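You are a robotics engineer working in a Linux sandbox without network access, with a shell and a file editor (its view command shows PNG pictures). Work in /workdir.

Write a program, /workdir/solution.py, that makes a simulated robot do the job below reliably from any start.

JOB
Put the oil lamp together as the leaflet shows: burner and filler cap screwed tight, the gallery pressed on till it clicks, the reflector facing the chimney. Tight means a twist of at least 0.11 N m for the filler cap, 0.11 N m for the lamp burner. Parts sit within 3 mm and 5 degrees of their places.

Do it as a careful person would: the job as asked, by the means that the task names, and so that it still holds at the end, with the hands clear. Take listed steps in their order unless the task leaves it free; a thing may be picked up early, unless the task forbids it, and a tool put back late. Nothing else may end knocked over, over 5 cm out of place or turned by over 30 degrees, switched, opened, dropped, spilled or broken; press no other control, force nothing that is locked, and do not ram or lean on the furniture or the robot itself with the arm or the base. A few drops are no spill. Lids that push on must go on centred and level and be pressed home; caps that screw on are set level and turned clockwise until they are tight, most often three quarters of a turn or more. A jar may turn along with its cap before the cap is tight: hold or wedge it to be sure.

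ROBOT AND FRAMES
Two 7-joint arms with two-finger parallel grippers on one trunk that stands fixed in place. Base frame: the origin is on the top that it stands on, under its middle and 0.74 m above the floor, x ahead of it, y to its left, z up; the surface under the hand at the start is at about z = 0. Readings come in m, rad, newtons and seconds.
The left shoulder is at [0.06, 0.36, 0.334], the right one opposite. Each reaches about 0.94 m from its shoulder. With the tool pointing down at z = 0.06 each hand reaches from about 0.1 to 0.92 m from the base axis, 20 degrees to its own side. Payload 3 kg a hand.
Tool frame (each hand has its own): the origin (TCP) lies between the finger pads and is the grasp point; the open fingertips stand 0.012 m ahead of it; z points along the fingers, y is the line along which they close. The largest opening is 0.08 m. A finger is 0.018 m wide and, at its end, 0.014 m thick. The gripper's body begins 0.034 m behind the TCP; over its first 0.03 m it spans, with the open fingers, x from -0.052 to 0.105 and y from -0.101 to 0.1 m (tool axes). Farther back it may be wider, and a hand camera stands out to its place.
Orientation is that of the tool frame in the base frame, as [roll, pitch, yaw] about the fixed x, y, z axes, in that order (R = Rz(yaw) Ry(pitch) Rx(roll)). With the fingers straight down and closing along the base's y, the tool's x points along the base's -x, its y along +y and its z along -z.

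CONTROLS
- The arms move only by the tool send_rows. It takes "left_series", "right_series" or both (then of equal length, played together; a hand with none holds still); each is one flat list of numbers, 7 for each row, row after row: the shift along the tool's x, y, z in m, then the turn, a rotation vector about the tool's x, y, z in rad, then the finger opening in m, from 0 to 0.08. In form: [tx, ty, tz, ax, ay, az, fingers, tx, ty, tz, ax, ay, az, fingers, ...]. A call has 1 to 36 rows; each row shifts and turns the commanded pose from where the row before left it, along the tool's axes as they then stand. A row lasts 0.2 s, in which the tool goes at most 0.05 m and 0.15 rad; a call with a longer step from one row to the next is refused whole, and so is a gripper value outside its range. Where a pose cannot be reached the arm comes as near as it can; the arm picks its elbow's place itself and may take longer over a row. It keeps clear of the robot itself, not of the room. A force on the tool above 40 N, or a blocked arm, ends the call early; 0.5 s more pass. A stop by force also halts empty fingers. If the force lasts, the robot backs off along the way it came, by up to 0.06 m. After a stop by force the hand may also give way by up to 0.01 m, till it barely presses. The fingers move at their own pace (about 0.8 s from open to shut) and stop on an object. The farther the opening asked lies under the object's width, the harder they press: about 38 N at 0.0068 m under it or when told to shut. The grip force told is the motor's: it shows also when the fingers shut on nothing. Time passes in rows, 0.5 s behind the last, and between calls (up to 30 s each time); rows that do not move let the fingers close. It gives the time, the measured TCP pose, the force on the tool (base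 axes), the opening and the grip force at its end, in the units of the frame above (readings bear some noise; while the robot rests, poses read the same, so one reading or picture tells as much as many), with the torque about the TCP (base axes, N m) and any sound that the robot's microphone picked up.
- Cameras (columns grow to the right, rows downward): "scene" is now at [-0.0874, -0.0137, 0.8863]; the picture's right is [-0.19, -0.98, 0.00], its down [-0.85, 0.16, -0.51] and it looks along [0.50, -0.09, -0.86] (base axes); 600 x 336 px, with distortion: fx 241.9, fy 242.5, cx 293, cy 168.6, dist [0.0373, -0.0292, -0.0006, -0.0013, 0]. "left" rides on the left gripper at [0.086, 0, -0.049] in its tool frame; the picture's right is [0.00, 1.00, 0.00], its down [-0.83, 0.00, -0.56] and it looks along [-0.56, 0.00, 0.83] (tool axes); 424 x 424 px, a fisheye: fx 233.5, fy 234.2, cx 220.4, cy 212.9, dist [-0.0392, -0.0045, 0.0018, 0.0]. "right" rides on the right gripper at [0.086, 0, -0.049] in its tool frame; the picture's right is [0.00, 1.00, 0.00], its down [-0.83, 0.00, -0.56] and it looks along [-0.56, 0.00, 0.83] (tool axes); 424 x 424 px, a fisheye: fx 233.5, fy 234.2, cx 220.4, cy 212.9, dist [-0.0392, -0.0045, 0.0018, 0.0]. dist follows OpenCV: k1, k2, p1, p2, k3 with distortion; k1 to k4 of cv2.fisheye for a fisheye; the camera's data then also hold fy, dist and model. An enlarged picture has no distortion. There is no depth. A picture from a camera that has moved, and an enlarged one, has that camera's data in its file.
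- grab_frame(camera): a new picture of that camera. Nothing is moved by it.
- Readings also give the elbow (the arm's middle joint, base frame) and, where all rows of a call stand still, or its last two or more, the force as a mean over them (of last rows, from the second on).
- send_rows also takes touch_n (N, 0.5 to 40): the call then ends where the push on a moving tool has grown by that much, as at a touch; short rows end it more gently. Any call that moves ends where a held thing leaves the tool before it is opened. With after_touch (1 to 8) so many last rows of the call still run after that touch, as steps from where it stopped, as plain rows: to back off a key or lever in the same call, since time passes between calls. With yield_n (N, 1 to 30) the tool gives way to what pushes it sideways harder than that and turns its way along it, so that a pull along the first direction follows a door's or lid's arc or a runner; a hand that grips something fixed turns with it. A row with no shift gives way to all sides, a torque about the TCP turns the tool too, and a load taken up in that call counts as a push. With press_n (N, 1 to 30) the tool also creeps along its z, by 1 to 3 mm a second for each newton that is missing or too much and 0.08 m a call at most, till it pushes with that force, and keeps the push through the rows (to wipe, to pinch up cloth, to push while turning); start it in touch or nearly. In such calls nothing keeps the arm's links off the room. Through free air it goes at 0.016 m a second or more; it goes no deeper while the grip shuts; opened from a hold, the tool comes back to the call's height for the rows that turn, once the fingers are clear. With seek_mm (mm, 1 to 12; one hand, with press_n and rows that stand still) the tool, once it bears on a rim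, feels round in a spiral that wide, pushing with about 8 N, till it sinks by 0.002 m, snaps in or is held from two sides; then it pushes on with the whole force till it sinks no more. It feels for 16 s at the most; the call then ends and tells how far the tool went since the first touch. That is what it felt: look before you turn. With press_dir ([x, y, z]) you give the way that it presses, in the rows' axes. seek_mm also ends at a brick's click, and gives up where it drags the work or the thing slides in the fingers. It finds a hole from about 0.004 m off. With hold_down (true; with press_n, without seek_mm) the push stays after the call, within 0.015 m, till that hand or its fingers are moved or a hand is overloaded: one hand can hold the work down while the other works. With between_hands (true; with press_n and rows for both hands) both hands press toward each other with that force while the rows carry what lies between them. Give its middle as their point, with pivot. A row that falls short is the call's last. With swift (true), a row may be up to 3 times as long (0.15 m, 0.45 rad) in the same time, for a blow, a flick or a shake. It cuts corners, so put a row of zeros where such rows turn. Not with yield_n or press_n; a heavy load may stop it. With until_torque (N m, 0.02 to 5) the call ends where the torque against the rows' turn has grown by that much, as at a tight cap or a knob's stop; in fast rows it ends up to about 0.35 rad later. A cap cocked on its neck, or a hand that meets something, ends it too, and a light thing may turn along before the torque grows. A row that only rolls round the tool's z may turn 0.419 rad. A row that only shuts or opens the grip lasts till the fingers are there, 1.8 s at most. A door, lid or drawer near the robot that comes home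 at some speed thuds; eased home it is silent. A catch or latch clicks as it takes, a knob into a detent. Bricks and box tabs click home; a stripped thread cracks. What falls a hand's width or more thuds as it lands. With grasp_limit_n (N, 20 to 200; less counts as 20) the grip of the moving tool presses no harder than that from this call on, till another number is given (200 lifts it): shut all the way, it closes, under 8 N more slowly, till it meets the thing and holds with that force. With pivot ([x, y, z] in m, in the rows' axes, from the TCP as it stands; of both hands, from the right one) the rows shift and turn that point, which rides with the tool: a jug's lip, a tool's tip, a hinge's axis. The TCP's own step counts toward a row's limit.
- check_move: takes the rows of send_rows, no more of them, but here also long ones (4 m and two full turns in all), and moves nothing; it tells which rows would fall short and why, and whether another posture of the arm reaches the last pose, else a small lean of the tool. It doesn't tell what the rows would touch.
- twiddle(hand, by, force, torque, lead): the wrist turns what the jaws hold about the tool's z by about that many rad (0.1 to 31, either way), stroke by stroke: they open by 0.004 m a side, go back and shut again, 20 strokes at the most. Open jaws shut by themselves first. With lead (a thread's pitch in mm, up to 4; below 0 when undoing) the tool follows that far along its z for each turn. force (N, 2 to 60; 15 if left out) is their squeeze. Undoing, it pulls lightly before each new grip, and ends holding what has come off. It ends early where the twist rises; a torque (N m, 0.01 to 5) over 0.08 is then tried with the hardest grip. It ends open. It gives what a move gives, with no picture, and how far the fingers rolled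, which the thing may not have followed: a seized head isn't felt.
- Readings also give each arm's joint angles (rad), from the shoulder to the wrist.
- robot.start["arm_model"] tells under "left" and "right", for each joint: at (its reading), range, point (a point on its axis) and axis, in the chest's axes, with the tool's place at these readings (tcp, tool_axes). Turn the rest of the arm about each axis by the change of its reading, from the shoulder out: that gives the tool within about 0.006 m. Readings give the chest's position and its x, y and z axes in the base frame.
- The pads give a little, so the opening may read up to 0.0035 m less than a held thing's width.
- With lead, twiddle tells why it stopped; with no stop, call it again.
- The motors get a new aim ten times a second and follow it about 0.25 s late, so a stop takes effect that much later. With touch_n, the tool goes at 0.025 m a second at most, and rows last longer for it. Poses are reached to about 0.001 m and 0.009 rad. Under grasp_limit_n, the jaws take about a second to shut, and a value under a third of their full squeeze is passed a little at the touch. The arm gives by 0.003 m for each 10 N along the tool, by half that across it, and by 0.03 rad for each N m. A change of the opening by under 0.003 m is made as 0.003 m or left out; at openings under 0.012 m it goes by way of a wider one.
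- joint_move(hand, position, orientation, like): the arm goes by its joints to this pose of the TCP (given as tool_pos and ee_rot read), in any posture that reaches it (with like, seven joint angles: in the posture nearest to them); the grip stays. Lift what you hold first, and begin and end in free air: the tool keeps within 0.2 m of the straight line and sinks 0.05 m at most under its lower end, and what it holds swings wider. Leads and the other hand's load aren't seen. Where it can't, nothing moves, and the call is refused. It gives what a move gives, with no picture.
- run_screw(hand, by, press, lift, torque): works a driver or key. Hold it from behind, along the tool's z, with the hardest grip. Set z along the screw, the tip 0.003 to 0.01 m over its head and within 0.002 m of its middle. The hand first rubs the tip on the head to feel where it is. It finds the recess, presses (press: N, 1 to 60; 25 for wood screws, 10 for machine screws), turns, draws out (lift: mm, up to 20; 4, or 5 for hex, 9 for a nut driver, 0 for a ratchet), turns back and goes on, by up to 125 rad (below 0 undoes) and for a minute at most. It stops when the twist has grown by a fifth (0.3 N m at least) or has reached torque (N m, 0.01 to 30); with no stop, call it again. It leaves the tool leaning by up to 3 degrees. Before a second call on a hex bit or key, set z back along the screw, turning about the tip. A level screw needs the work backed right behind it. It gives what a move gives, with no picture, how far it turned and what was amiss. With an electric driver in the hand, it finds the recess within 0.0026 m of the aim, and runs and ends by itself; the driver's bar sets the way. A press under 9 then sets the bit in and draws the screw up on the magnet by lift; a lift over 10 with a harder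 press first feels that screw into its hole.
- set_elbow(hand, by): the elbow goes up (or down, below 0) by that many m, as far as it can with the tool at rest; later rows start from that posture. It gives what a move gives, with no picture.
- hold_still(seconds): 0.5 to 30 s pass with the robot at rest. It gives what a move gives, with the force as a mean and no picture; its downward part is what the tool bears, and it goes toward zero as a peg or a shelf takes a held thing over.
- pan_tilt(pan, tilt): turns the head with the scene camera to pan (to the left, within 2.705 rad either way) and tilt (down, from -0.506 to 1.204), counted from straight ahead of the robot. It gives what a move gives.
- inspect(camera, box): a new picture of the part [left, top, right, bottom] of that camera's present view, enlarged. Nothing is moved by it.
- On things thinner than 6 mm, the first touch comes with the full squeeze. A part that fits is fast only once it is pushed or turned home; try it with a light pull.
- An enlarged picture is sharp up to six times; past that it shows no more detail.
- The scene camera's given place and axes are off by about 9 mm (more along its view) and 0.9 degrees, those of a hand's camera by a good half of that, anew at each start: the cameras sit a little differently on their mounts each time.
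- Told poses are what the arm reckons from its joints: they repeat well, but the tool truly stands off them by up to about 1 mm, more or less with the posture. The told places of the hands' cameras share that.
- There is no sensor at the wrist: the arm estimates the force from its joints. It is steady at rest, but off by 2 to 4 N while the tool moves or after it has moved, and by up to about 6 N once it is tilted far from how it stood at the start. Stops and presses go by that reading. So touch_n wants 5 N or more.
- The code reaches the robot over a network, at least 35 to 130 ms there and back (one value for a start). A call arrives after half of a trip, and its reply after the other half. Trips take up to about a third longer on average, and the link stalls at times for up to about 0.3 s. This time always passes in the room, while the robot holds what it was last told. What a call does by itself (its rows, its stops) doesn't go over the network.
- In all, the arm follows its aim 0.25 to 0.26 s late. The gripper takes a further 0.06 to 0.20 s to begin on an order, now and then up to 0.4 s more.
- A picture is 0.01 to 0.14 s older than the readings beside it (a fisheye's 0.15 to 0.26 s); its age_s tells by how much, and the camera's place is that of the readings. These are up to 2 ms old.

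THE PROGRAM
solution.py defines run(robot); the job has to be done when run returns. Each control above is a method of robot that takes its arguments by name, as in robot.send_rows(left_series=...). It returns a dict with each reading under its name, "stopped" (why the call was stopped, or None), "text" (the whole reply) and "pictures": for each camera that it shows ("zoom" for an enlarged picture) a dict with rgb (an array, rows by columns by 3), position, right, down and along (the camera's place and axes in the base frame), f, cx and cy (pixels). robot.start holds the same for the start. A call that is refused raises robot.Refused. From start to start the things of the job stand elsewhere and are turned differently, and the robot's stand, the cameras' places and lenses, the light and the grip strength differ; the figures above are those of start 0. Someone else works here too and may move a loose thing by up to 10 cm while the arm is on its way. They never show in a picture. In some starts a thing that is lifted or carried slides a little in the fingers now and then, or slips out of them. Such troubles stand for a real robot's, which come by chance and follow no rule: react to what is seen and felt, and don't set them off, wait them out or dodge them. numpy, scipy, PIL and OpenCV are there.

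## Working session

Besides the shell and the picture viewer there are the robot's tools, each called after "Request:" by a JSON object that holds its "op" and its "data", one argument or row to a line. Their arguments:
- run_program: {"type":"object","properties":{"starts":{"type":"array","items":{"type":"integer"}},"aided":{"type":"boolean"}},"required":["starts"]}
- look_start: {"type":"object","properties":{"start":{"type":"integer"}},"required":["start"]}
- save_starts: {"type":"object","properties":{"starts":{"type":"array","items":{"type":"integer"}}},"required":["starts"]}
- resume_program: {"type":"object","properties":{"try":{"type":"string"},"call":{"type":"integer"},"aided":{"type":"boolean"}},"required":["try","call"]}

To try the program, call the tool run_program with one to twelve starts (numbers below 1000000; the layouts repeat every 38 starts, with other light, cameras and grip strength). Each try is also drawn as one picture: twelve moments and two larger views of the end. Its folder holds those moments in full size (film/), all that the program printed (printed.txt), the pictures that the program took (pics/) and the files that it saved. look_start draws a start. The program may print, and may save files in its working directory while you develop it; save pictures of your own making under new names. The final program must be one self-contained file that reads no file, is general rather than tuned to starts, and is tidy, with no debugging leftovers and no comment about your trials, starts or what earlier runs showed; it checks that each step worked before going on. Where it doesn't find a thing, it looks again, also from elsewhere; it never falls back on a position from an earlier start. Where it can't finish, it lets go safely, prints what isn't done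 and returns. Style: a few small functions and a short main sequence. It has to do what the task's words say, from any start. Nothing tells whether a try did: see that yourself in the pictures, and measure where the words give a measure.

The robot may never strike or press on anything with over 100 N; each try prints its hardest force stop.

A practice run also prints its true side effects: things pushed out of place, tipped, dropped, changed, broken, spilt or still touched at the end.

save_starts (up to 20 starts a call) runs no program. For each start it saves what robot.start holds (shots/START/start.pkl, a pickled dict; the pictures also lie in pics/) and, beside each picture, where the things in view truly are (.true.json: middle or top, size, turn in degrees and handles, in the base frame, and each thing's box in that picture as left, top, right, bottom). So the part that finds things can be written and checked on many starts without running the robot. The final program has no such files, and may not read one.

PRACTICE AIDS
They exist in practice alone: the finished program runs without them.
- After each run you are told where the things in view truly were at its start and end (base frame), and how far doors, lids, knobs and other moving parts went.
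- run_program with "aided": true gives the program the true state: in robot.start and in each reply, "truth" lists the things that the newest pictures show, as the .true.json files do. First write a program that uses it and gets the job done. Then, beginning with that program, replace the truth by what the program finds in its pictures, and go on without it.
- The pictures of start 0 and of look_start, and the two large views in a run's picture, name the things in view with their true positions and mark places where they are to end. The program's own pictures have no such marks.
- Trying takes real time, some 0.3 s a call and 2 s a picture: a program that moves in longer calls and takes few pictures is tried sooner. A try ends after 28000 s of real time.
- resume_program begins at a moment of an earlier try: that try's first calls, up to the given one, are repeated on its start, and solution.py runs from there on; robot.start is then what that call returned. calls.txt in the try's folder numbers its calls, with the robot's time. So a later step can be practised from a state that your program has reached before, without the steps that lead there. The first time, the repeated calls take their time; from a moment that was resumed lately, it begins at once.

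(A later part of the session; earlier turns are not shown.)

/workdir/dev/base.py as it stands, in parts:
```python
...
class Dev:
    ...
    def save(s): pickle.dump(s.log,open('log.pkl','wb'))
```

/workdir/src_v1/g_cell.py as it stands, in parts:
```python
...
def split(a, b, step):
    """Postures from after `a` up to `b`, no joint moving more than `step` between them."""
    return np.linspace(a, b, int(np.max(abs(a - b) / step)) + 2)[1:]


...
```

Request:
{"op": "run_program", "data": {
  "starts": [275,276,277,278,279,280,281,282,283,284,285,292],
  "aided": false
}}

```text
start 275: the program ran to its end; ended at 706 s after 491 calls; force stops 0; side effects: none; picture: runs/048_start275/film.png
truly, at the start (base frame, m): oil lamp font middle [0.351, -0.09, 0.056], turned -86.0 degrees; filler sieve middle [0.23, 0.059, 0.011], turned 159.0 degrees; round wick middle [0.462, 0.228, 0.045], turned -107.0 degrees; flame spreader middle [0.141, 0.058, 0.014], turned 64.0 degrees; glass chimney middle [0.239, -0.325, 0.075], turned 118.0 degrees; lamp reflector middle [0.434, -0.37, 0.097], turned -108.0 degrees; filler cap middle [0.498, -0.176, 0.013], turned 29.0 degrees; lamp burner middle [0.282, 0.166, 0.022], turned 150.0 degrees; chimney gallery middle [0.18, -0.097, 0.013], turned -99.0 degrees; lamp leaflet middle [0.652, -0.04, 0.133], turned -85.0 degrees; slotted block middle [0.437, -0.371, 0.018], turned -108.0 degrees; lamp parts rack middle [0.441, 0.161, 0.008], turned -107.0 degrees
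truly, at the end (base frame, m): oil lamp font middle [0.351, -0.09, 0.056], turned -86.0 degrees; round wick middle [0.345, -0.099, 0.071], turned -144.0 degrees; flame spreader middle [0.345, -0.1, 0.112], turned -22.0 degrees; glass chimney middle [0.345, -0.1, 0.169], turned 100.0 degrees; lamp reflector middle [0.427, -0.094, 0.111], turned -84.0 degrees; filler cap middle [0.349, -0.158, 0.079], turned -102.0 degrees; lamp burner middle [0.345, -0.1, 0.085], turned 93.0 degrees; chimney gallery middle [0.345, -0.1, 0.102], turned -178.0 degrees
The lamp is put together.

start 276: the program ran to its end; ended at 787 s after 530 calls; force stops 0; side effects: none; picture: runs/048_start276/film.png
truly, at the start (base frame, m): oil lamp font middle [0.36, -0.055, 0.056], turned 175.0 degrees; filler sieve middle [0.063, 0.198, 0.011], turned 54.0 degrees; round wick middle [0.347, 0.258, 0.045], turned -99.0 degrees; flame spreader middle [0.2, -0.015, 0.014], turned 173.0 degrees; glass chimney middle [0.204, -0.097, 0.075], turned -89.0 degrees; lamp reflector middle [0.38, -0.249, 0.097], turned -85.0 degrees; filler cap middle [0.094, 0.063, 0.013], turned 120.0 degrees; lamp burner middle [0.396, 0.36, 0.022], turned -158.0 degrees; chimney gallery middle [0.203, -0.208, 0.013], turned 119.0 degrees; lamp leaflet middle [0.618, -0.086, 0.133], turned -93.0 degrees; slotted block middle [0.383, -0.248, 0.018], turned -85.0 degrees; lamp parts rack middle [0.336, 0.189, 0.008], turned -99.0 degrees
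truly, at the end (base frame, m): oil lamp font middle [0.36, -0.055, 0.056], turned 175.0 degrees; round wick middle [0.35, -0.048, 0.071], turned -123.0 degrees; flame spreader middle [0.35, -0.048, 0.112], turned 64.0 degrees; glass chimney middle [0.349, -0.047, 0.169], turned -73.0 degrees; lamp reflector middle [0.345, -0.128, 0.11], turned 175.0 degrees; filler cap middle [0.293, -0.043, 0.079], turned -157.0 degrees; lamp burner middle [0.35, -0.047, 0.085], turned 159.0 degrees; chimney gallery middle [0.35, -0.047, 0.102], turned 113.0 degrees
The lamp is put together.

start 277: the program ran to its end; ended at 875 s after 541 calls; force stops 0; side effects: none; picture: runs/048_start277/film.png
truly, at the start (base frame, m): oil lamp font middle [0.178, -0.105, 0.056], turned -80.0 degrees; filler sieve middle [0.076, 0.22, 0.011], turned 88.0 degrees; round wick middle [0.34, 0.286, 0.045], turned -120.0 degrees; flame spreader middle [0.444, 0.061, 0.014], turned -63.0 degrees; glass chimney middle [0.264, -0.32, 0.075], turned 17.0 degrees; lamp reflector middle [0.473, -0.089, 0.097], turned -88.0 degrees; filler cap middle [0.128, 0.201, 0.013], turned 178.0 degrees; lamp burner middle [0.464, 0.292, 0.022], turned 93.0 degrees; chimney gallery middle [0.348, 0.028, 0.013], turned -114.0 degrees; lamp leaflet middle [0.659, 0.178, 0.133], turned -86.0 degrees; slotted block middle [0.476, -0.089, 0.018], turned -88.0 degrees; lamp parts rack middle [0.305, 0.225, 0.008], turned -120.0 degrees
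truly, at the end (base frame, m): oil lamp font middle [0.178, -0.105, 0.056], turned -80.0 degrees; round wick middle [0.173, -0.116, 0.071], turned -166.0 degrees; flame spreader middle [0.172, -0.116, 0.112], turned -99.0 degrees; glass chimney middle [0.172, -0.116, 0.169], turned -18.0 degrees; lamp reflector middle [0.254, -0.103, 0.111], turned -83.0 degrees; filler cap middle [0.182, -0.173, 0.079], turned -150.0 degrees; lamp burner middle [0.172, -0.116, 0.085], turned 53.0 degrees; chimney gallery middle [0.172, -0.116, 0.102], turned -142.0 degrees
filler sieve: there is no clear way to grip it
The lamp is put together.

start 278: the program ran to its end; ended at 815 s after 531 calls; force stops 0; side effects: none; picture: runs/048_start278/film.png
truly, at the start (base frame, m): oil lamp font middle [0.34, -0.078, 0.056], turned -170.0 degrees; filler sieve middle [0.176, 0.265, 0.011], turned 17.0 degrees; round wick middle [0.281, 0.329, 0.045], turned -92.0 degrees; flame spreader middle [0.219, 0.079, 0.014], turned -166.0 degrees; glass chimney middle [0.348, -0.391, 0.075], turned -29.0 degrees; lamp reflector middle [0.337, -0.274, 0.097], turned -79.0 degrees; filler cap middle [0.383, 0.085, 0.013], turned 174.0 degrees; lamp burner middle [0.109, 0.16, 0.022], turned -22.0 degrees; chimney gallery middle [0.137, 0.032, 0.013], turned 98.0 degrees; slotted block middle [0.34, -0.273, 0.018], turned -79.0 degrees; lamp leaflet middle [0.635, -0.069, 0.133], turned -108.0 degrees
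truly, at the end (base frame, m): oil lamp font middle [0.34, -0.079, 0.056], turned -169.0 degrees; round wick middle [0.329, -0.074, 0.071], turned -71.0 degrees; flame spreader middle [0.329, -0.075, 0.112], turned 167.0 degrees; glass chimney middle [0.33, -0.074, 0.169], turned -11.0 degrees; lamp reflector middle [0.346, -0.155, 0.111], turned -167.0 degrees; filler cap middle [0.272, -0.085, 0.079], turned -17.0 degrees; lamp burner middle [0.329, -0.074, 0.085], turned -116.0 degrees; chimney gallery middle [0.329, -0.074, 0.102], turned -26.0 degrees
filler cap: the fingers missed it
The lamp is put together.

start 279: the program ran to its end; ended at 720 s after 498 calls; force stops 0; side effects: none; picture: runs/048_start279/film.png
truly, at the start (base frame, m): oil lamp font middle [0.298, 0.01, 0.056], turned 82.0 degrees; filler sieve middle [0.461, 0.296, 0.011], turned -144.0 degrees; round wick middle [0.28, 0.295, 0.045], turned -87.0 degrees; flame spreader middle [0.543, 0.251, 0.014], turned 100.0 degrees; glass chimney middle [0.224, -0.273, 0.075], turned 35.0 degrees; lamp reflector middle [0.403, -0.257, 0.097], turned -74.0 degrees; filler cap middle [0.367, 0.179, 0.013], turned 149.0 degrees; lamp burner middle [0.268, 0.465, 0.022], turned 48.0 degrees; chimney gallery middle [0.272, -0.15, 0.013], turned 57.0 degrees; lamp leaflet middle [0.587, -0.105, 0.133], turned -91.0 degrees; slotted block middle [0.406, -0.256, 0.018], turned -74.0 degrees
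truly, at the end (base frame, m): oil lamp font middle [0.299, 0.009, 0.056], turned 82.0 degrees; filler sieve middle [0.316, 0.075, 0.076], turned -158.0 degrees; round wick middle [0.307, 0.018, 0.071], turned 66.0 degrees; flame spreader middle [0.307, 0.018, 0.112], turned 60.0 degrees; glass chimney middle [0.307, 0.018, 0.169], turned 12.0 degrees; lamp reflector middle [0.225, 0.031, 0.111], turned 82.0 degrees; filler cap middle [0.315, 0.075, 0.079], turned 39.0 degrees; lamp burner middle [0.307, 0.018, 0.085], turned -37.0 degrees; chimney gallery middle [0.307, 0.018, 0.102], turned -146.0 degrees
The lamp is put together.

start 280: the program ran to its end; ended at 913 s after 595 calls; force stops 0; side effects: none; picture: runs/048_start280/film.png
truly, at the start (base frame, m): oil lamp font middle [0.309, -0.077, 0.056], turned -88.0 degrees; filler sieve middle [0.538, 0.312, 0.011], turned -52.0 degrees; round wick middle [0.345, 0.332, 0.045], turned -87.0 degrees; flame spreader middle [0.492, -0.009, 0.014], turned -127.0 degrees; glass chimney middle [0.224, -0.284, 0.075], turned -99.0 degrees; lamp reflector middle [0.396, -0.274, 0.097], turned -70.0 degrees; filler cap middle [0.113, -0.118, 0.013], turned -12.0 degrees; lamp burner middle [0.241, 0.166, 0.022], turned -5.0 degrees; chimney gallery middle [0.463, -0.073, 0.013], turned 101.0 degrees; lamp leaflet middle [0.636, -0.01, 0.133], turned -86.0 degrees; slotted block middle [0.399, -0.273, 0.018], turned -70.0 degrees; lamp parts rack middle [0.349, 0.262, 0.008], turned -87.0 degrees
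truly, at the end (base frame, m): oil lamp font middle [0.309, -0.077, 0.056], turned -89.0 degrees; filler sieve middle [0.303, -0.144, 0.076], turned -112.0 degrees; round wick middle [0.302, -0.087, 0.071], turned 92.0 degrees; flame spreader middle [0.302, -0.086, 0.112], turned 118.0 degrees; glass chimney middle [0.302, -0.088, 0.169], turned -24.0 degrees; lamp reflector middle [0.385, -0.086, 0.111], turned -87.0 degrees; filler cap middle [0.303, -0.145, 0.079], turned -171.0 degrees; lamp burner middle [0.302, -0.087, 0.085], turned -59.0 degrees; chimney gallery middle [0.302, -0.087, 0.102], turned 48.0 degrees
flame spreader: it is not as it was seen
The lamp is put together.

start 281: the program ran to its end; ended at 763 s after 513 calls; force stops 0; side effects: none; picture: runs/048_start281/film.png
truly, at the start (base frame, m): oil lamp font middle [0.182, 0.072, 0.056], turned -24.0 degrees; filler sieve middle [0.445, 0.289, 0.011], turned 155.0 degrees; round wick middle [0.403, 0.539, 0.045], turned -96.0 degrees; flame spreader middle [0.19, 0.411, 0.014], turned -108.0 degrees; glass chimney middle [0.173, -0.175, 0.075], turned -39.0 degrees; lamp reflector middle [0.335, -0.129, 0.097], turned -61.0 degrees; filler cap middle [0.343, 0.268, 0.013], turned 115.0 degrees; lamp burner middle [0.229, 0.326, 0.022], turned -178.0 degrees; chimney gallery middle [0.441, -0.007, 0.013], turned 89.0 degrees; lamp leaflet middle [0.652, 0.21, 0.133], turned -94.0 degrees; lamp parts rack middle [0.396, 0.469, 0.008], turned -96.0 degrees
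truly, at the end (base frame, m): oil lamp font middle [0.183, 0.072, 0.056], turned -24.0 degrees; filler sieve middle [0.242, 0.038, 0.076], turned -117.0 degrees; round wick middle [0.19, 0.062, 0.071], turned 165.0 degrees; flame spreader middle [0.189, 0.062, 0.112], turned 146.0 degrees; glass chimney middle [0.189, 0.061, 0.169], turned -18.0 degrees; lamp reflector middle [0.222, 0.135, 0.11], turned -24.0 degrees; filler cap middle [0.242, 0.038, 0.079], turned 129.0 degrees; lamp burner middle [0.189, 0.062, 0.085], turned -119.0 degrees; chimney gallery middle [0.189, 0.062, 0.102], turned 61.0 degrees
The lamp is put together.

start 282: the program ran to its end; ended at 770 s after 498 calls; force stops 0; side effects: none; picture: runs/048_start282/film.png
truly, at the start (base frame, m): oil lamp font middle [0.273, 0.084, 0.056], turned 72.0 degrees; filler sieve middle [0.506, 0.461, 0.011], turned -153.0 degrees; round wick middle [0.331, 0.426, 0.045], turned -91.0 degrees; flame spreader middle [0.397, 0.414, 0.014], turned 49.0 degrees; glass chimney middle [0.233, -0.223, 0.075], turned 155.0 degrees; lamp reflector middle [0.499, -0.142, 0.097], turned -62.0 degrees; filler cap middle [0.031, 0.169, 0.013], turned 38.0 degrees; lamp burner middle [0.479, 0.269, 0.022], turned -79.0 degrees; chimney gallery middle [0.403, -0.226, 0.013], turned 84.0 degrees; slotted block middle [0.502, -0.14, 0.018], turned -62.0 degrees; lamp leaflet middle [0.648, 0.183, 0.133], turned -96.0 degrees; lamp parts rack middle [0.329, 0.356, 0.008], turned -91.0 degrees
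truly, at the end (base frame, m): oil lamp font middle [0.273, 0.084, 0.056], turned 71.0 degrees; filler sieve middle [0.302, 0.147, 0.076], turned 142.0 degrees; round wick middle [0.283, 0.091, 0.071], turned -161.0 degrees; flame spreader middle [0.283, 0.092, 0.112], turned -30.0 degrees; glass chimney middle [0.283, 0.091, 0.169], turned -179.0 degrees; lamp reflector middle [0.205, 0.117, 0.111], turned 70.0 degrees; filler cap middle [0.302, 0.146, 0.079], turned 116.0 degrees; lamp burner middle [0.283, 0.091, 0.085], turned -38.0 degrees; chimney gallery middle [0.283, 0.091, 0.102], turned 148.0 degrees
The lamp is put together.

start 283: the program ran to its end; ended at 960 s after 603 calls; force stops 0; side effects: none; picture: runs/048_start283/film.png
truly, at the start (base frame, m): oil lamp font middle [0.19, 0.099, 0.056], turned -132.0 degrees; filler sieve middle [0.293, 0.489, 0.011], turned -26.0 degrees; round wick middle [0.306, 0.41, 0.045], turned -100.0 degrees; flame spreader middle [0.529, 0.351, 0.014], turned -34.0 degrees; glass chimney middle [0.179, -0.203, 0.075], turned 47.0 degrees; lamp reflector middle [0.362, -0.118, 0.097], turned -107.0 degrees; filler cap middle [0.485, 0.107, 0.013], turned 75.0 degrees; lamp burner middle [0.432, 0.471, 0.022], turned 10.0 degrees; chimney gallery middle [0.367, 0.023, 0.013], turned 85.0 degrees; lamp leaflet middle [0.658, 0.091, 0.133], turned -101.0 degrees; lamp parts rack middle [0.293, 0.341, 0.008], turned -100.0 degrees; slotted block middle [0.365, -0.119, 0.018], turned -107.0 degrees
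truly, at the end (base frame, m): oil lamp font middle [0.19, 0.098, 0.056], turned -131.0 degrees; filler sieve middle [0.14, 0.051, 0.076], turned -119.0 degrees; round wick middle [0.179, 0.095, 0.071], turned -55.0 degrees; flame spreader middle [0.178, 0.095, 0.112], turned -52.0 degrees; glass chimney middle [0.178, 0.096, 0.169], turned -76.0 degrees; lamp reflector middle [0.242, 0.042, 0.111], turned -132.0 degrees; filler cap middle [0.141, 0.051, 0.079], turned -140.0 degrees; lamp burner middle [0.179, 0.095, 0.085], turned 5.0 degrees; chimney gallery middle [0.179, 0.095, 0.102], turned -96.0 degrees
The lamp is put together.

start 284: the program ran to its end; ended at 715 s after 510 calls; force stops 0; side effects: none; picture: runs/048_start284/film.png
truly, at the start (base frame, m): oil lamp font middle [0.369, 0.028, 0.056], turned -54.0 degrees; filler sieve middle [0.229, 0.314, 0.011], turned 166.0 degrees; round wick middle [0.404, 0.387, 0.045], turned -94.0 degrees; flame spreader middle [0.329, 0.292, 0.014], turned -86.0 degrees; glass chimney middle [0.291, -0.33, 0.075], turned -47.0 degrees; lamp reflector middle [0.515, -0.177, 0.097], turned -71.0 degrees; filler cap middle [0.494, 0.205, 0.013], turned -34.0 degrees; lamp burner middle [0.263, 0.208, 0.022], turned -126.0 degrees; chimney gallery middle [0.135, -0.035, 0.013], turned 11.0 degrees; lamp leaflet middle [0.645, 0.129, 0.133], turned -93.0 degrees; slotted block middle [0.518, -0.176, 0.018], turned -71.0 degrees; lamp parts rack middle [0.399, 0.318, 0.008], turned -94.0 degrees
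truly, at the end (base frame, m): oil lamp font middle [0.369, 0.028, 0.056], turned -54.0 degrees; round wick middle [0.369, 0.016, 0.071], turned -152.0 degrees; flame spreader middle [0.369, 0.015, 0.112], turned -170.0 degrees; glass chimney middle [0.369, 0.016, 0.169], turned -18.0 degrees; lamp reflector middle [0.435, 0.065, 0.111], turned -54.0 degrees; filler cap middle [0.403, -0.031, 0.079], turned -108.0 degrees; lamp burner middle [0.369, 0.016, 0.085], turned -158.0 degrees; chimney gallery middle [0.369, 0.016, 0.102], turned 152.0 degrees
The lamp is put together.

start 285: the program ran to its end; ended at 926 s after 609 calls; force stops 0; side effects: none; picture: runs/048_start285/film.png
truly, at the start (base frame, m): oil lamp font middle [0.277, 0.099, 0.056], turned -100.0 degrees; round wick middle [0.261, 0.451, 0.045], turned -86.0 degrees; flame spreader middle [0.414, 0.067, 0.014], turned -80.0 degrees; glass chimney middle [0.331, -0.21, 0.075], turned 30.0 degrees; lamp reflector middle [0.391, -0.075, 0.097], turned -126.0 degrees; filler cap middle [0.35, 0.49, 0.013], turned -66.0 degrees; lamp burner middle [0.103, 0.207, 0.022], turned -136.0 degrees; chimney gallery middle [0.156, -0.11, 0.013], turned -2.0 degrees; lamp leaflet middle [0.603, 0.173, 0.133], turned -95.0 degrees; lamp parts rack middle [0.266, 0.381, 0.008], turned -86.0 degrees; slotted block middle [0.393, -0.077, 0.018], turned -126.0 degrees
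truly, at the end (base frame, m): oil lamp font middle [0.274, 0.098, 0.056], turned -100.0 degrees; round wick middle [0.265, 0.09, 0.071], turned -131.0 degrees; flame spreader middle [0.265, 0.089, 0.112], turned -119.0 degrees; glass chimney middle [0.265, 0.089, 0.169], turned 13.0 degrees; lamp reflector middle [0.347, 0.077, 0.111], turned -102.0 degrees; filler cap middle [0.256, 0.032, 0.079], turned -141.0 degrees; lamp burner middle [0.265, 0.09, 0.085], turned 177.0 degrees; chimney gallery middle [0.265, 0.09, 0.102], turned 87.0 degrees
The lamp is put together.

start 292: the program ran to its end; ended at 936 s after 595 calls; force stops 0; side effects: none; picture: runs/048_start292/film.png
truly, at the start (base frame, m): oil lamp font middle [0.207, 0.157, 0.056], turned 156.0 degrees; filler sieve middle [0.198, 0.316, 0.011], turned 82.0 degrees; round wick middle [0.388, 0.413, 0.045], turned -68.0 degrees; flame spreader middle [0.305, 0.362, 0.014], turned 45.0 degrees; glass chimney middle [0.155, -0.186, 0.075], turned 38.0 degrees; lamp reflector middle [0.442, -0.123, 0.097], turned -73.0 degrees; filler cap middle [0.426, 0.084, 0.013], turned 148.0 degrees; lamp burner middle [0.255, 0.442, 0.022], turned 33.0 degrees; chimney gallery middle [0.175, -0.01, 0.013], turned -105.0 degrees; lamp leaflet middle [0.611, 0.166, 0.133], turned -89.0 degrees; slotted block middle [0.445, -0.122, 0.018], turned -73.0 degrees; lamp parts rack middle [0.414, 0.348, 0.008], turned -68.0 degrees
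truly, at the end (base frame, m): oil lamp font middle [0.206, 0.157, 0.056], turned 158.0 degrees; filler sieve middle [0.146, 0.189, 0.076], turned -53.0 degrees; round wick middle [0.199, 0.166, 0.071], turned -76.0 degrees; flame spreader middle [0.199, 0.166, 0.112], turned 119.0 degrees; glass chimney middle [0.199, 0.167, 0.169], turned -89.0 degrees; lamp reflector middle [0.168, 0.09, 0.111], turned 156.0 degrees; filler cap middle [0.146, 0.189, 0.079], turned -87.0 degrees; lamp burner middle [0.199, 0.167, 0.085], turned -56.0 degrees; chimney gallery middle [0.199, 0.167, 0.102], turned -124.0 degrees
filler cap: it is not as it was seen
The lamp is put together.
```

```bash
cd /workdir; python3 - <<'EOF'
import cv2,re,glob,numpy as np,os
ims=[]
for s in (275,276,277,278,284,285):
    # the sieve's check is the last picture before the first long gap after its insertion
    calls=[l.split() for l in open(f'runs/048_start{s}/calls.txt')]
    pics=sorted(glob.glob(f'runs/048_start{s}/pics/*_zoom.png'))
    insp=[i for i,c in enumerate(calls) if c[3]=='inspect']
    first_tw=next(i for i,c in enumerate(calls) if c[3]=='twiddle')
    # groups of three inspects in a row: aim view, seated view
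    tri=[k for k in range(len(insp)-2) if insp[k+2]-insp[k]==2 and k>12]
    k=tri[1]+4
    print(s,len(pics),len(insp),tri[:5],k)
    im=cv2.resize(cv2.imread(pics[k]),(300,300)); cv2.putText(im,str(s),(5,20),0,.7,(255,255,255),2); ims.append(im)
top=np.hstack(ims); rows=[top]
ends=[]
for s in (275,276,277,278,279,280,281,282,283,284,285,292):
    pics=sorted(glob.glob(f'runs/048_start{s}/pics/*_zoom.png'))
    im=cv2.resize(cv2.imread(pics[-2]),(300,300)); cv2.putText(im,str(s),(5,20),0,.7,(255,255,255),2); ends.append(im)
rows+=[np.hstack(ends[:6]),np.hstack(ends[6:])]
cv2.imwrite('pics/a.png',np.vstack(rows))
EOF
```

```text
275 141 141 [22, 26, 33, 39, 58] 30
276 150 150 [22, 26, 33, 38, 71] 30
277 148 148 [25, 29, 36, 40, 63] 33
278 149 149 [22, 26, 38, 42, 65] 30
284 145 145 [22, 26, 33, 37, 62] 30
285 181 181 [20, 21, 22, 23, 24] 25
```

View /workdir/pics/a.png

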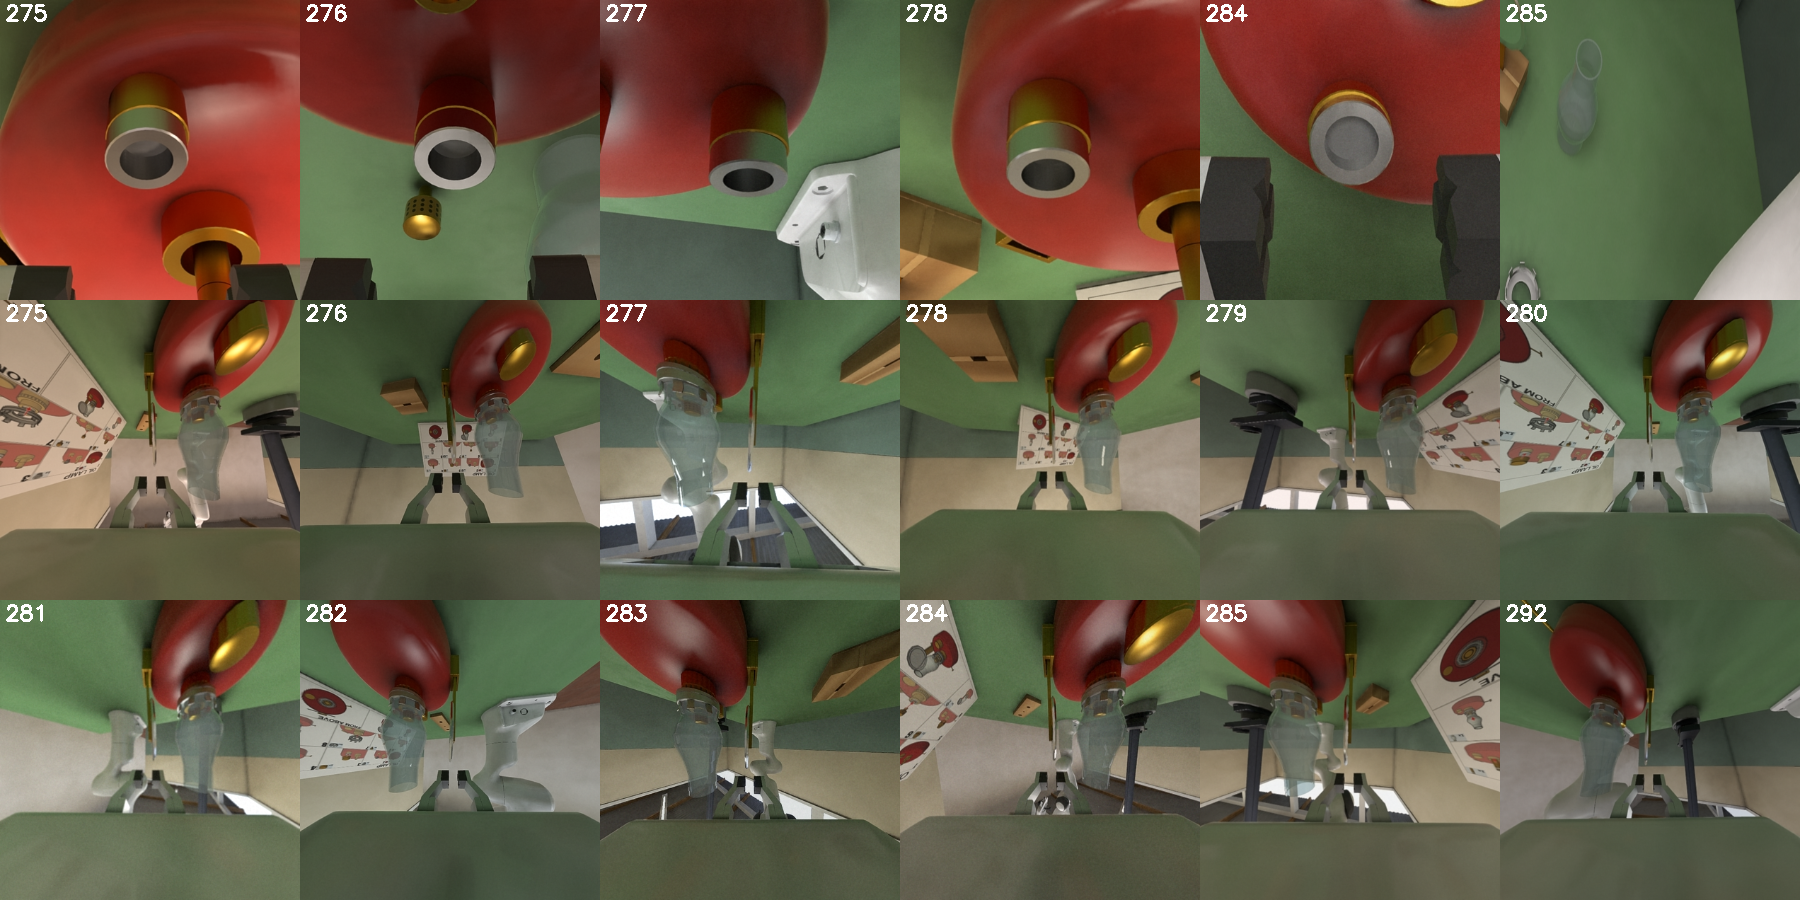

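```bash
cd /workdir; cmp solution.py final_048.py && echo same; ls runs/048_start285; cat runs/048_start285/printed.txt | head -60; ls runs/048_start285/pics | grep png | tr '\n' ' '
```

```text
same
calls.txt
film
film.png
pics
printed.txt
solution.py
The lamp is put together.
000_left.png 000_right.png 000_scene.png 007_scene.png 008_zoom.png 009_zoom.png 010_zoom.png 011_zoom.png 012_zoom.png 013_zoom.png 014_zoom.png 015_zoom.png 016_zoom.png 017_zoom.png 018_zoom.png 019_zoom.png 026_zoom.png 030_zoom.png 034_zoom.png 038_zoom.png 047_zoom.png 051_zoom.png 055_zoom.png 059_zoom.png 067_scene.png 068_zoom.png 069_zoom.png 070_zoom.png 071_zoom.png 072_zoom.png 073_zoom.png 074_zoom.png 075_zoom.png 076_zoom.png 077_zoom.png 078_zoom.png 079_zoom.png 086_zoom.png 089_zoom.png 093_zoom.png 096_zoom.png 101_zoom.png 104_zoom.png 108_zoom.png 117_zoom.png 131_zoom.png 134_zoom.png 135_zoom.png 136_zoom.png 139_zoom.png 143_zoom.png 146_zoom.png 147_zoom.png 148_zoom.png 152_zoom.png 153_zoom.png 163_zoom.png 175_zoom.png 178_zoom.png 179_zoom.png 180_zoom.png 184_zoom.png 188_zoom.png 189_zoom.png 190_zoom.png 197_zoom.png 198_zoom.png 206_zoom.png 207_zoom.png 215_zoom.png 216_zoom.png 223_zoom.png 224_zoom.png 230_zoom.png 231_zoom.png 238_zoom.png 239_zoom.png 247_zoom.png 248_zoom.png 254_zoom.png 255_zoom.png 265_zoom.png 277_zoom.png 280_zoom.png 281_zoom.png 282_zoom.png 285_zoom.png 290_zoom.png 291_zoom.png 292_zoom.png 296_zoom.png 297_zoom.png 310_zoom.png 320_zoom.png 323_zoom.png 324_zoom.png 325_zoom.png 328_zoom.png 333_zoom.png 334_zoom.png 335_zoom.png 342_zoom.png 343_zoom.png 351_zoom.png 352_zoom.png 359_zoom.png 360_zoom.png 367_zoom.png 368_zoom.png 376_zoom.png 377_zoom.png 382_zoom.png 383_zoom.png 391_zoom.png 392_zoom.png 399_zoom.png 400_zoom.png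 408_zoom.png 409_zoom.png 416_zoom.png 417_zoom.png 425_zoom.png 426_zoom.png 433_zoom.png 434_zoom.png 441_zoom.png 442_zoom.png 450_zoom.png 451_zoom.png 456_zoom.png 457_zoom.png 464_zoom.png 465_zoom.png 471_zoom.png 472_zoom.png 477_zoom.png 478_zoom.png 492_zoom.png 502_zoom.png 505_zoom.png 506_zoom.png 507_zoom.png 510_zoom.png 513_zoom.png 514_zoom.png 515_zoom.png 520_zoom.png 521_zoom.png 530_zoom.png 541_zoom.png 544_zoom.png 545_zoom.png 546_zoom.png 549_zoom.png 554_zoom.png 555_zoom.png 556_zoom.png 560_zoom.png 561_zoom.png 570_zoom.png 580_zoom.png 583_zoom.png 584_zoom.png 585_zoom.png 588_zoom.png 591_zoom.png 595_zoom.png 596_zoom.png 597_zoom.png 601_zoom.png 602_zoom.png 613_zoom.png 623_zoom.png 626_zoom.png 627_zoom.png 628_zoom.png 631_zoom.png 634_zoom.png 638_zoom.png 641_zoom.png 644_zoom.png 647_zoom.png 648_zoom.png 649_zoom.png 653_zoom.png 654_zoom.png 
```

```bash
cd /workdir; cut -c1-150 runs/048_start285/calls.txt | sed -n 1,140p
```

```text
1 1.2 s send_rows
2 2.1 s send_rows
3 3.5 s joint_move
4 6.2 s joint_move
5 7.4 s pan_tilt
6 7.5 s grab_frame
7 7.5 s inspect
8 7.5 s inspect
9 7.6 s inspect
10 7.7 s inspect
11 7.7 s inspect
12 7.8 s inspect
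13 7.8 s inspect
14 7.9 s inspect
15 7.9 s inspect
16 8.0 s inspect
17 8.0 s inspect
18 8.1 s inspect
19 34.6 s joint_move
20 36.8 s joint_move
21 42.6 s joint_move
22 43.7 s hold_still
23 43.7 s inspect
24 49.1 s joint_move
25 50.2 s hold_still
26 50.2 s inspect
27 53.3 s joint_move
28 54.3 s hold_still
29 54.4 s inspect
30 58.5 s joint_move
31 59.5 s hold_still
32 59.6 s inspect
33 62.8 s joint_move
34 65.1 s joint_move
35 67.5 s joint_move
36 70.3 s joint_move
37 73.0 s joint_move
38 74.0 s hold_still
39 74.1 s inspect
40 78.4 s joint_move
41 79.5 s hold_still
42 79.5 s inspect
43 83.0 s joint_move
44 84.0 s hold_still
45 84.1 s inspect
46 88.5 s joint_move
47 89.5 s hold_still
48 89.6 s inspect
49 93.1 s joint_move
50 95.7 s joint_move
51 98.6 s joint_move
52 100.7 s joint_move
53 101.8 s pan_tilt
54 101.8 s grab_frame
55 101.8 s inspect
56 101.9 s inspect
57 101.9 s inspect
58 102.0 s inspect
59 102.0 s inspect
60 102.1 s inspect
61 102.1 s inspect
62 102.2 s inspect
63 102.2 s inspect
64 102.3 s inspect
65 102.3 s inspect
66 102.4 s inspect
67 116.9 s joint_move
68 119.0 s joint_move
69 124.0 s joint_move
70 125.1 s hold_still
71 125.1 s inspect
72 127.0 s joint_move
73 128.0 s hold_still
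74 128.0 s inspect
75 130.0 s joint_move
76 131.0 s hold_still
77 131.1 s inspect
78 135.7 s joint_move
79 136.8 s hold_still
80 136.8 s inspect
81 140.2 s joint_move
82 142.1 s joint_move
83 143.1 s hold_still
84 143.2 s inspect
85 144.6 s joint_move
86 145.6 s hold_still
87 145.7 s inspect
88 147.1 s joint_move
89 148.2 s hold_still
90 148.2 s inspect
91 178.2 s check_move
92 178.3 s check_move
93 178.3 s check_move
94 178.4 s check_move
95 180.4 s joint_move
96 184.1 s joint_move
97 185.1 s hold_still
98 185.1 s inspect
99 186.7 s send_rows
100 188.7 s send_rows
101 190.4 s send_rows
102 191.7 s send_rows
103 192.1 s check_move
104 192.2 s check_move
105 194.8 s joint_move
106 197.5 s joint_move
107 200.2 s joint_move
108 201.8 s joint_move
109 202.8 s hold_still
110 202.8 s inspect
111 204.5 s send_rows
112 205.5 s hold_still
113 205.6 s inspect
114 206.0 s inspect
115 206.3 s inspect
116 209.0 s send_rows
117 210.0 s hold_still
118 210.1 s inspect
119 210.8 s send_rows
120 211.9 s hold_still
121 211.9 s inspect
122 213.7 s send_rows
123 214.7 s hold_still
124 214.7 s inspect
125 215.2 s inspect
126 215.5 s inspect
127 217.3 s send_rows
128 218.7 s send_rows
129 219.7 s hold_still
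130 219.8 s inspect
131 220.2 s inspect
132 221.8 s check_move
133 221.8 s check_move
134 221.8 s check_move
135 221.9 s check_move
136 223.5 s joint_move
137 226.2 s joint_move
138 227.8 s joint_move
139 228.8 s hold_still
140 228.8 s inspect
```

```bash
cd /workdir; python3 -c "
from PIL import Image, ImageDraw
n=['108','131','134','139','143','146','152','153','163','175','178','184']
W=300
im=Image.new('RGB',(W*4,W*3))
for i,k in enumerate(n):
    a=Image.open(f'runs/048_start285/pics/{k}_zoom.png').convert('RGB'); a.thumbnail((W,W))
    ImageDraw.Draw(a).text((4,4),k,fill=(255,0,0))
    im.paste(a,((i%4)*W,(i//4)*W))
im.save('pics/b285.png')
"
```

```text
(no output)
```

View /workdir/pics/b285.png

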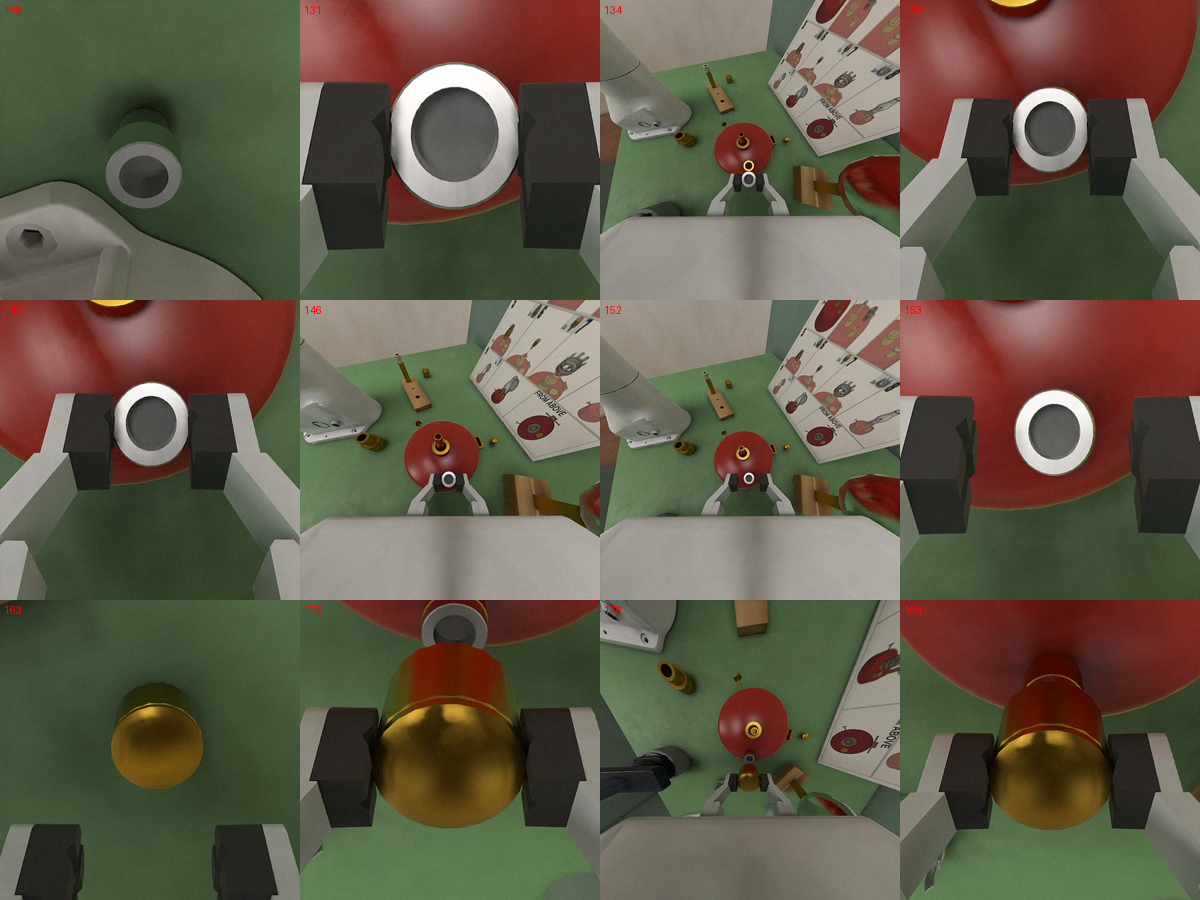

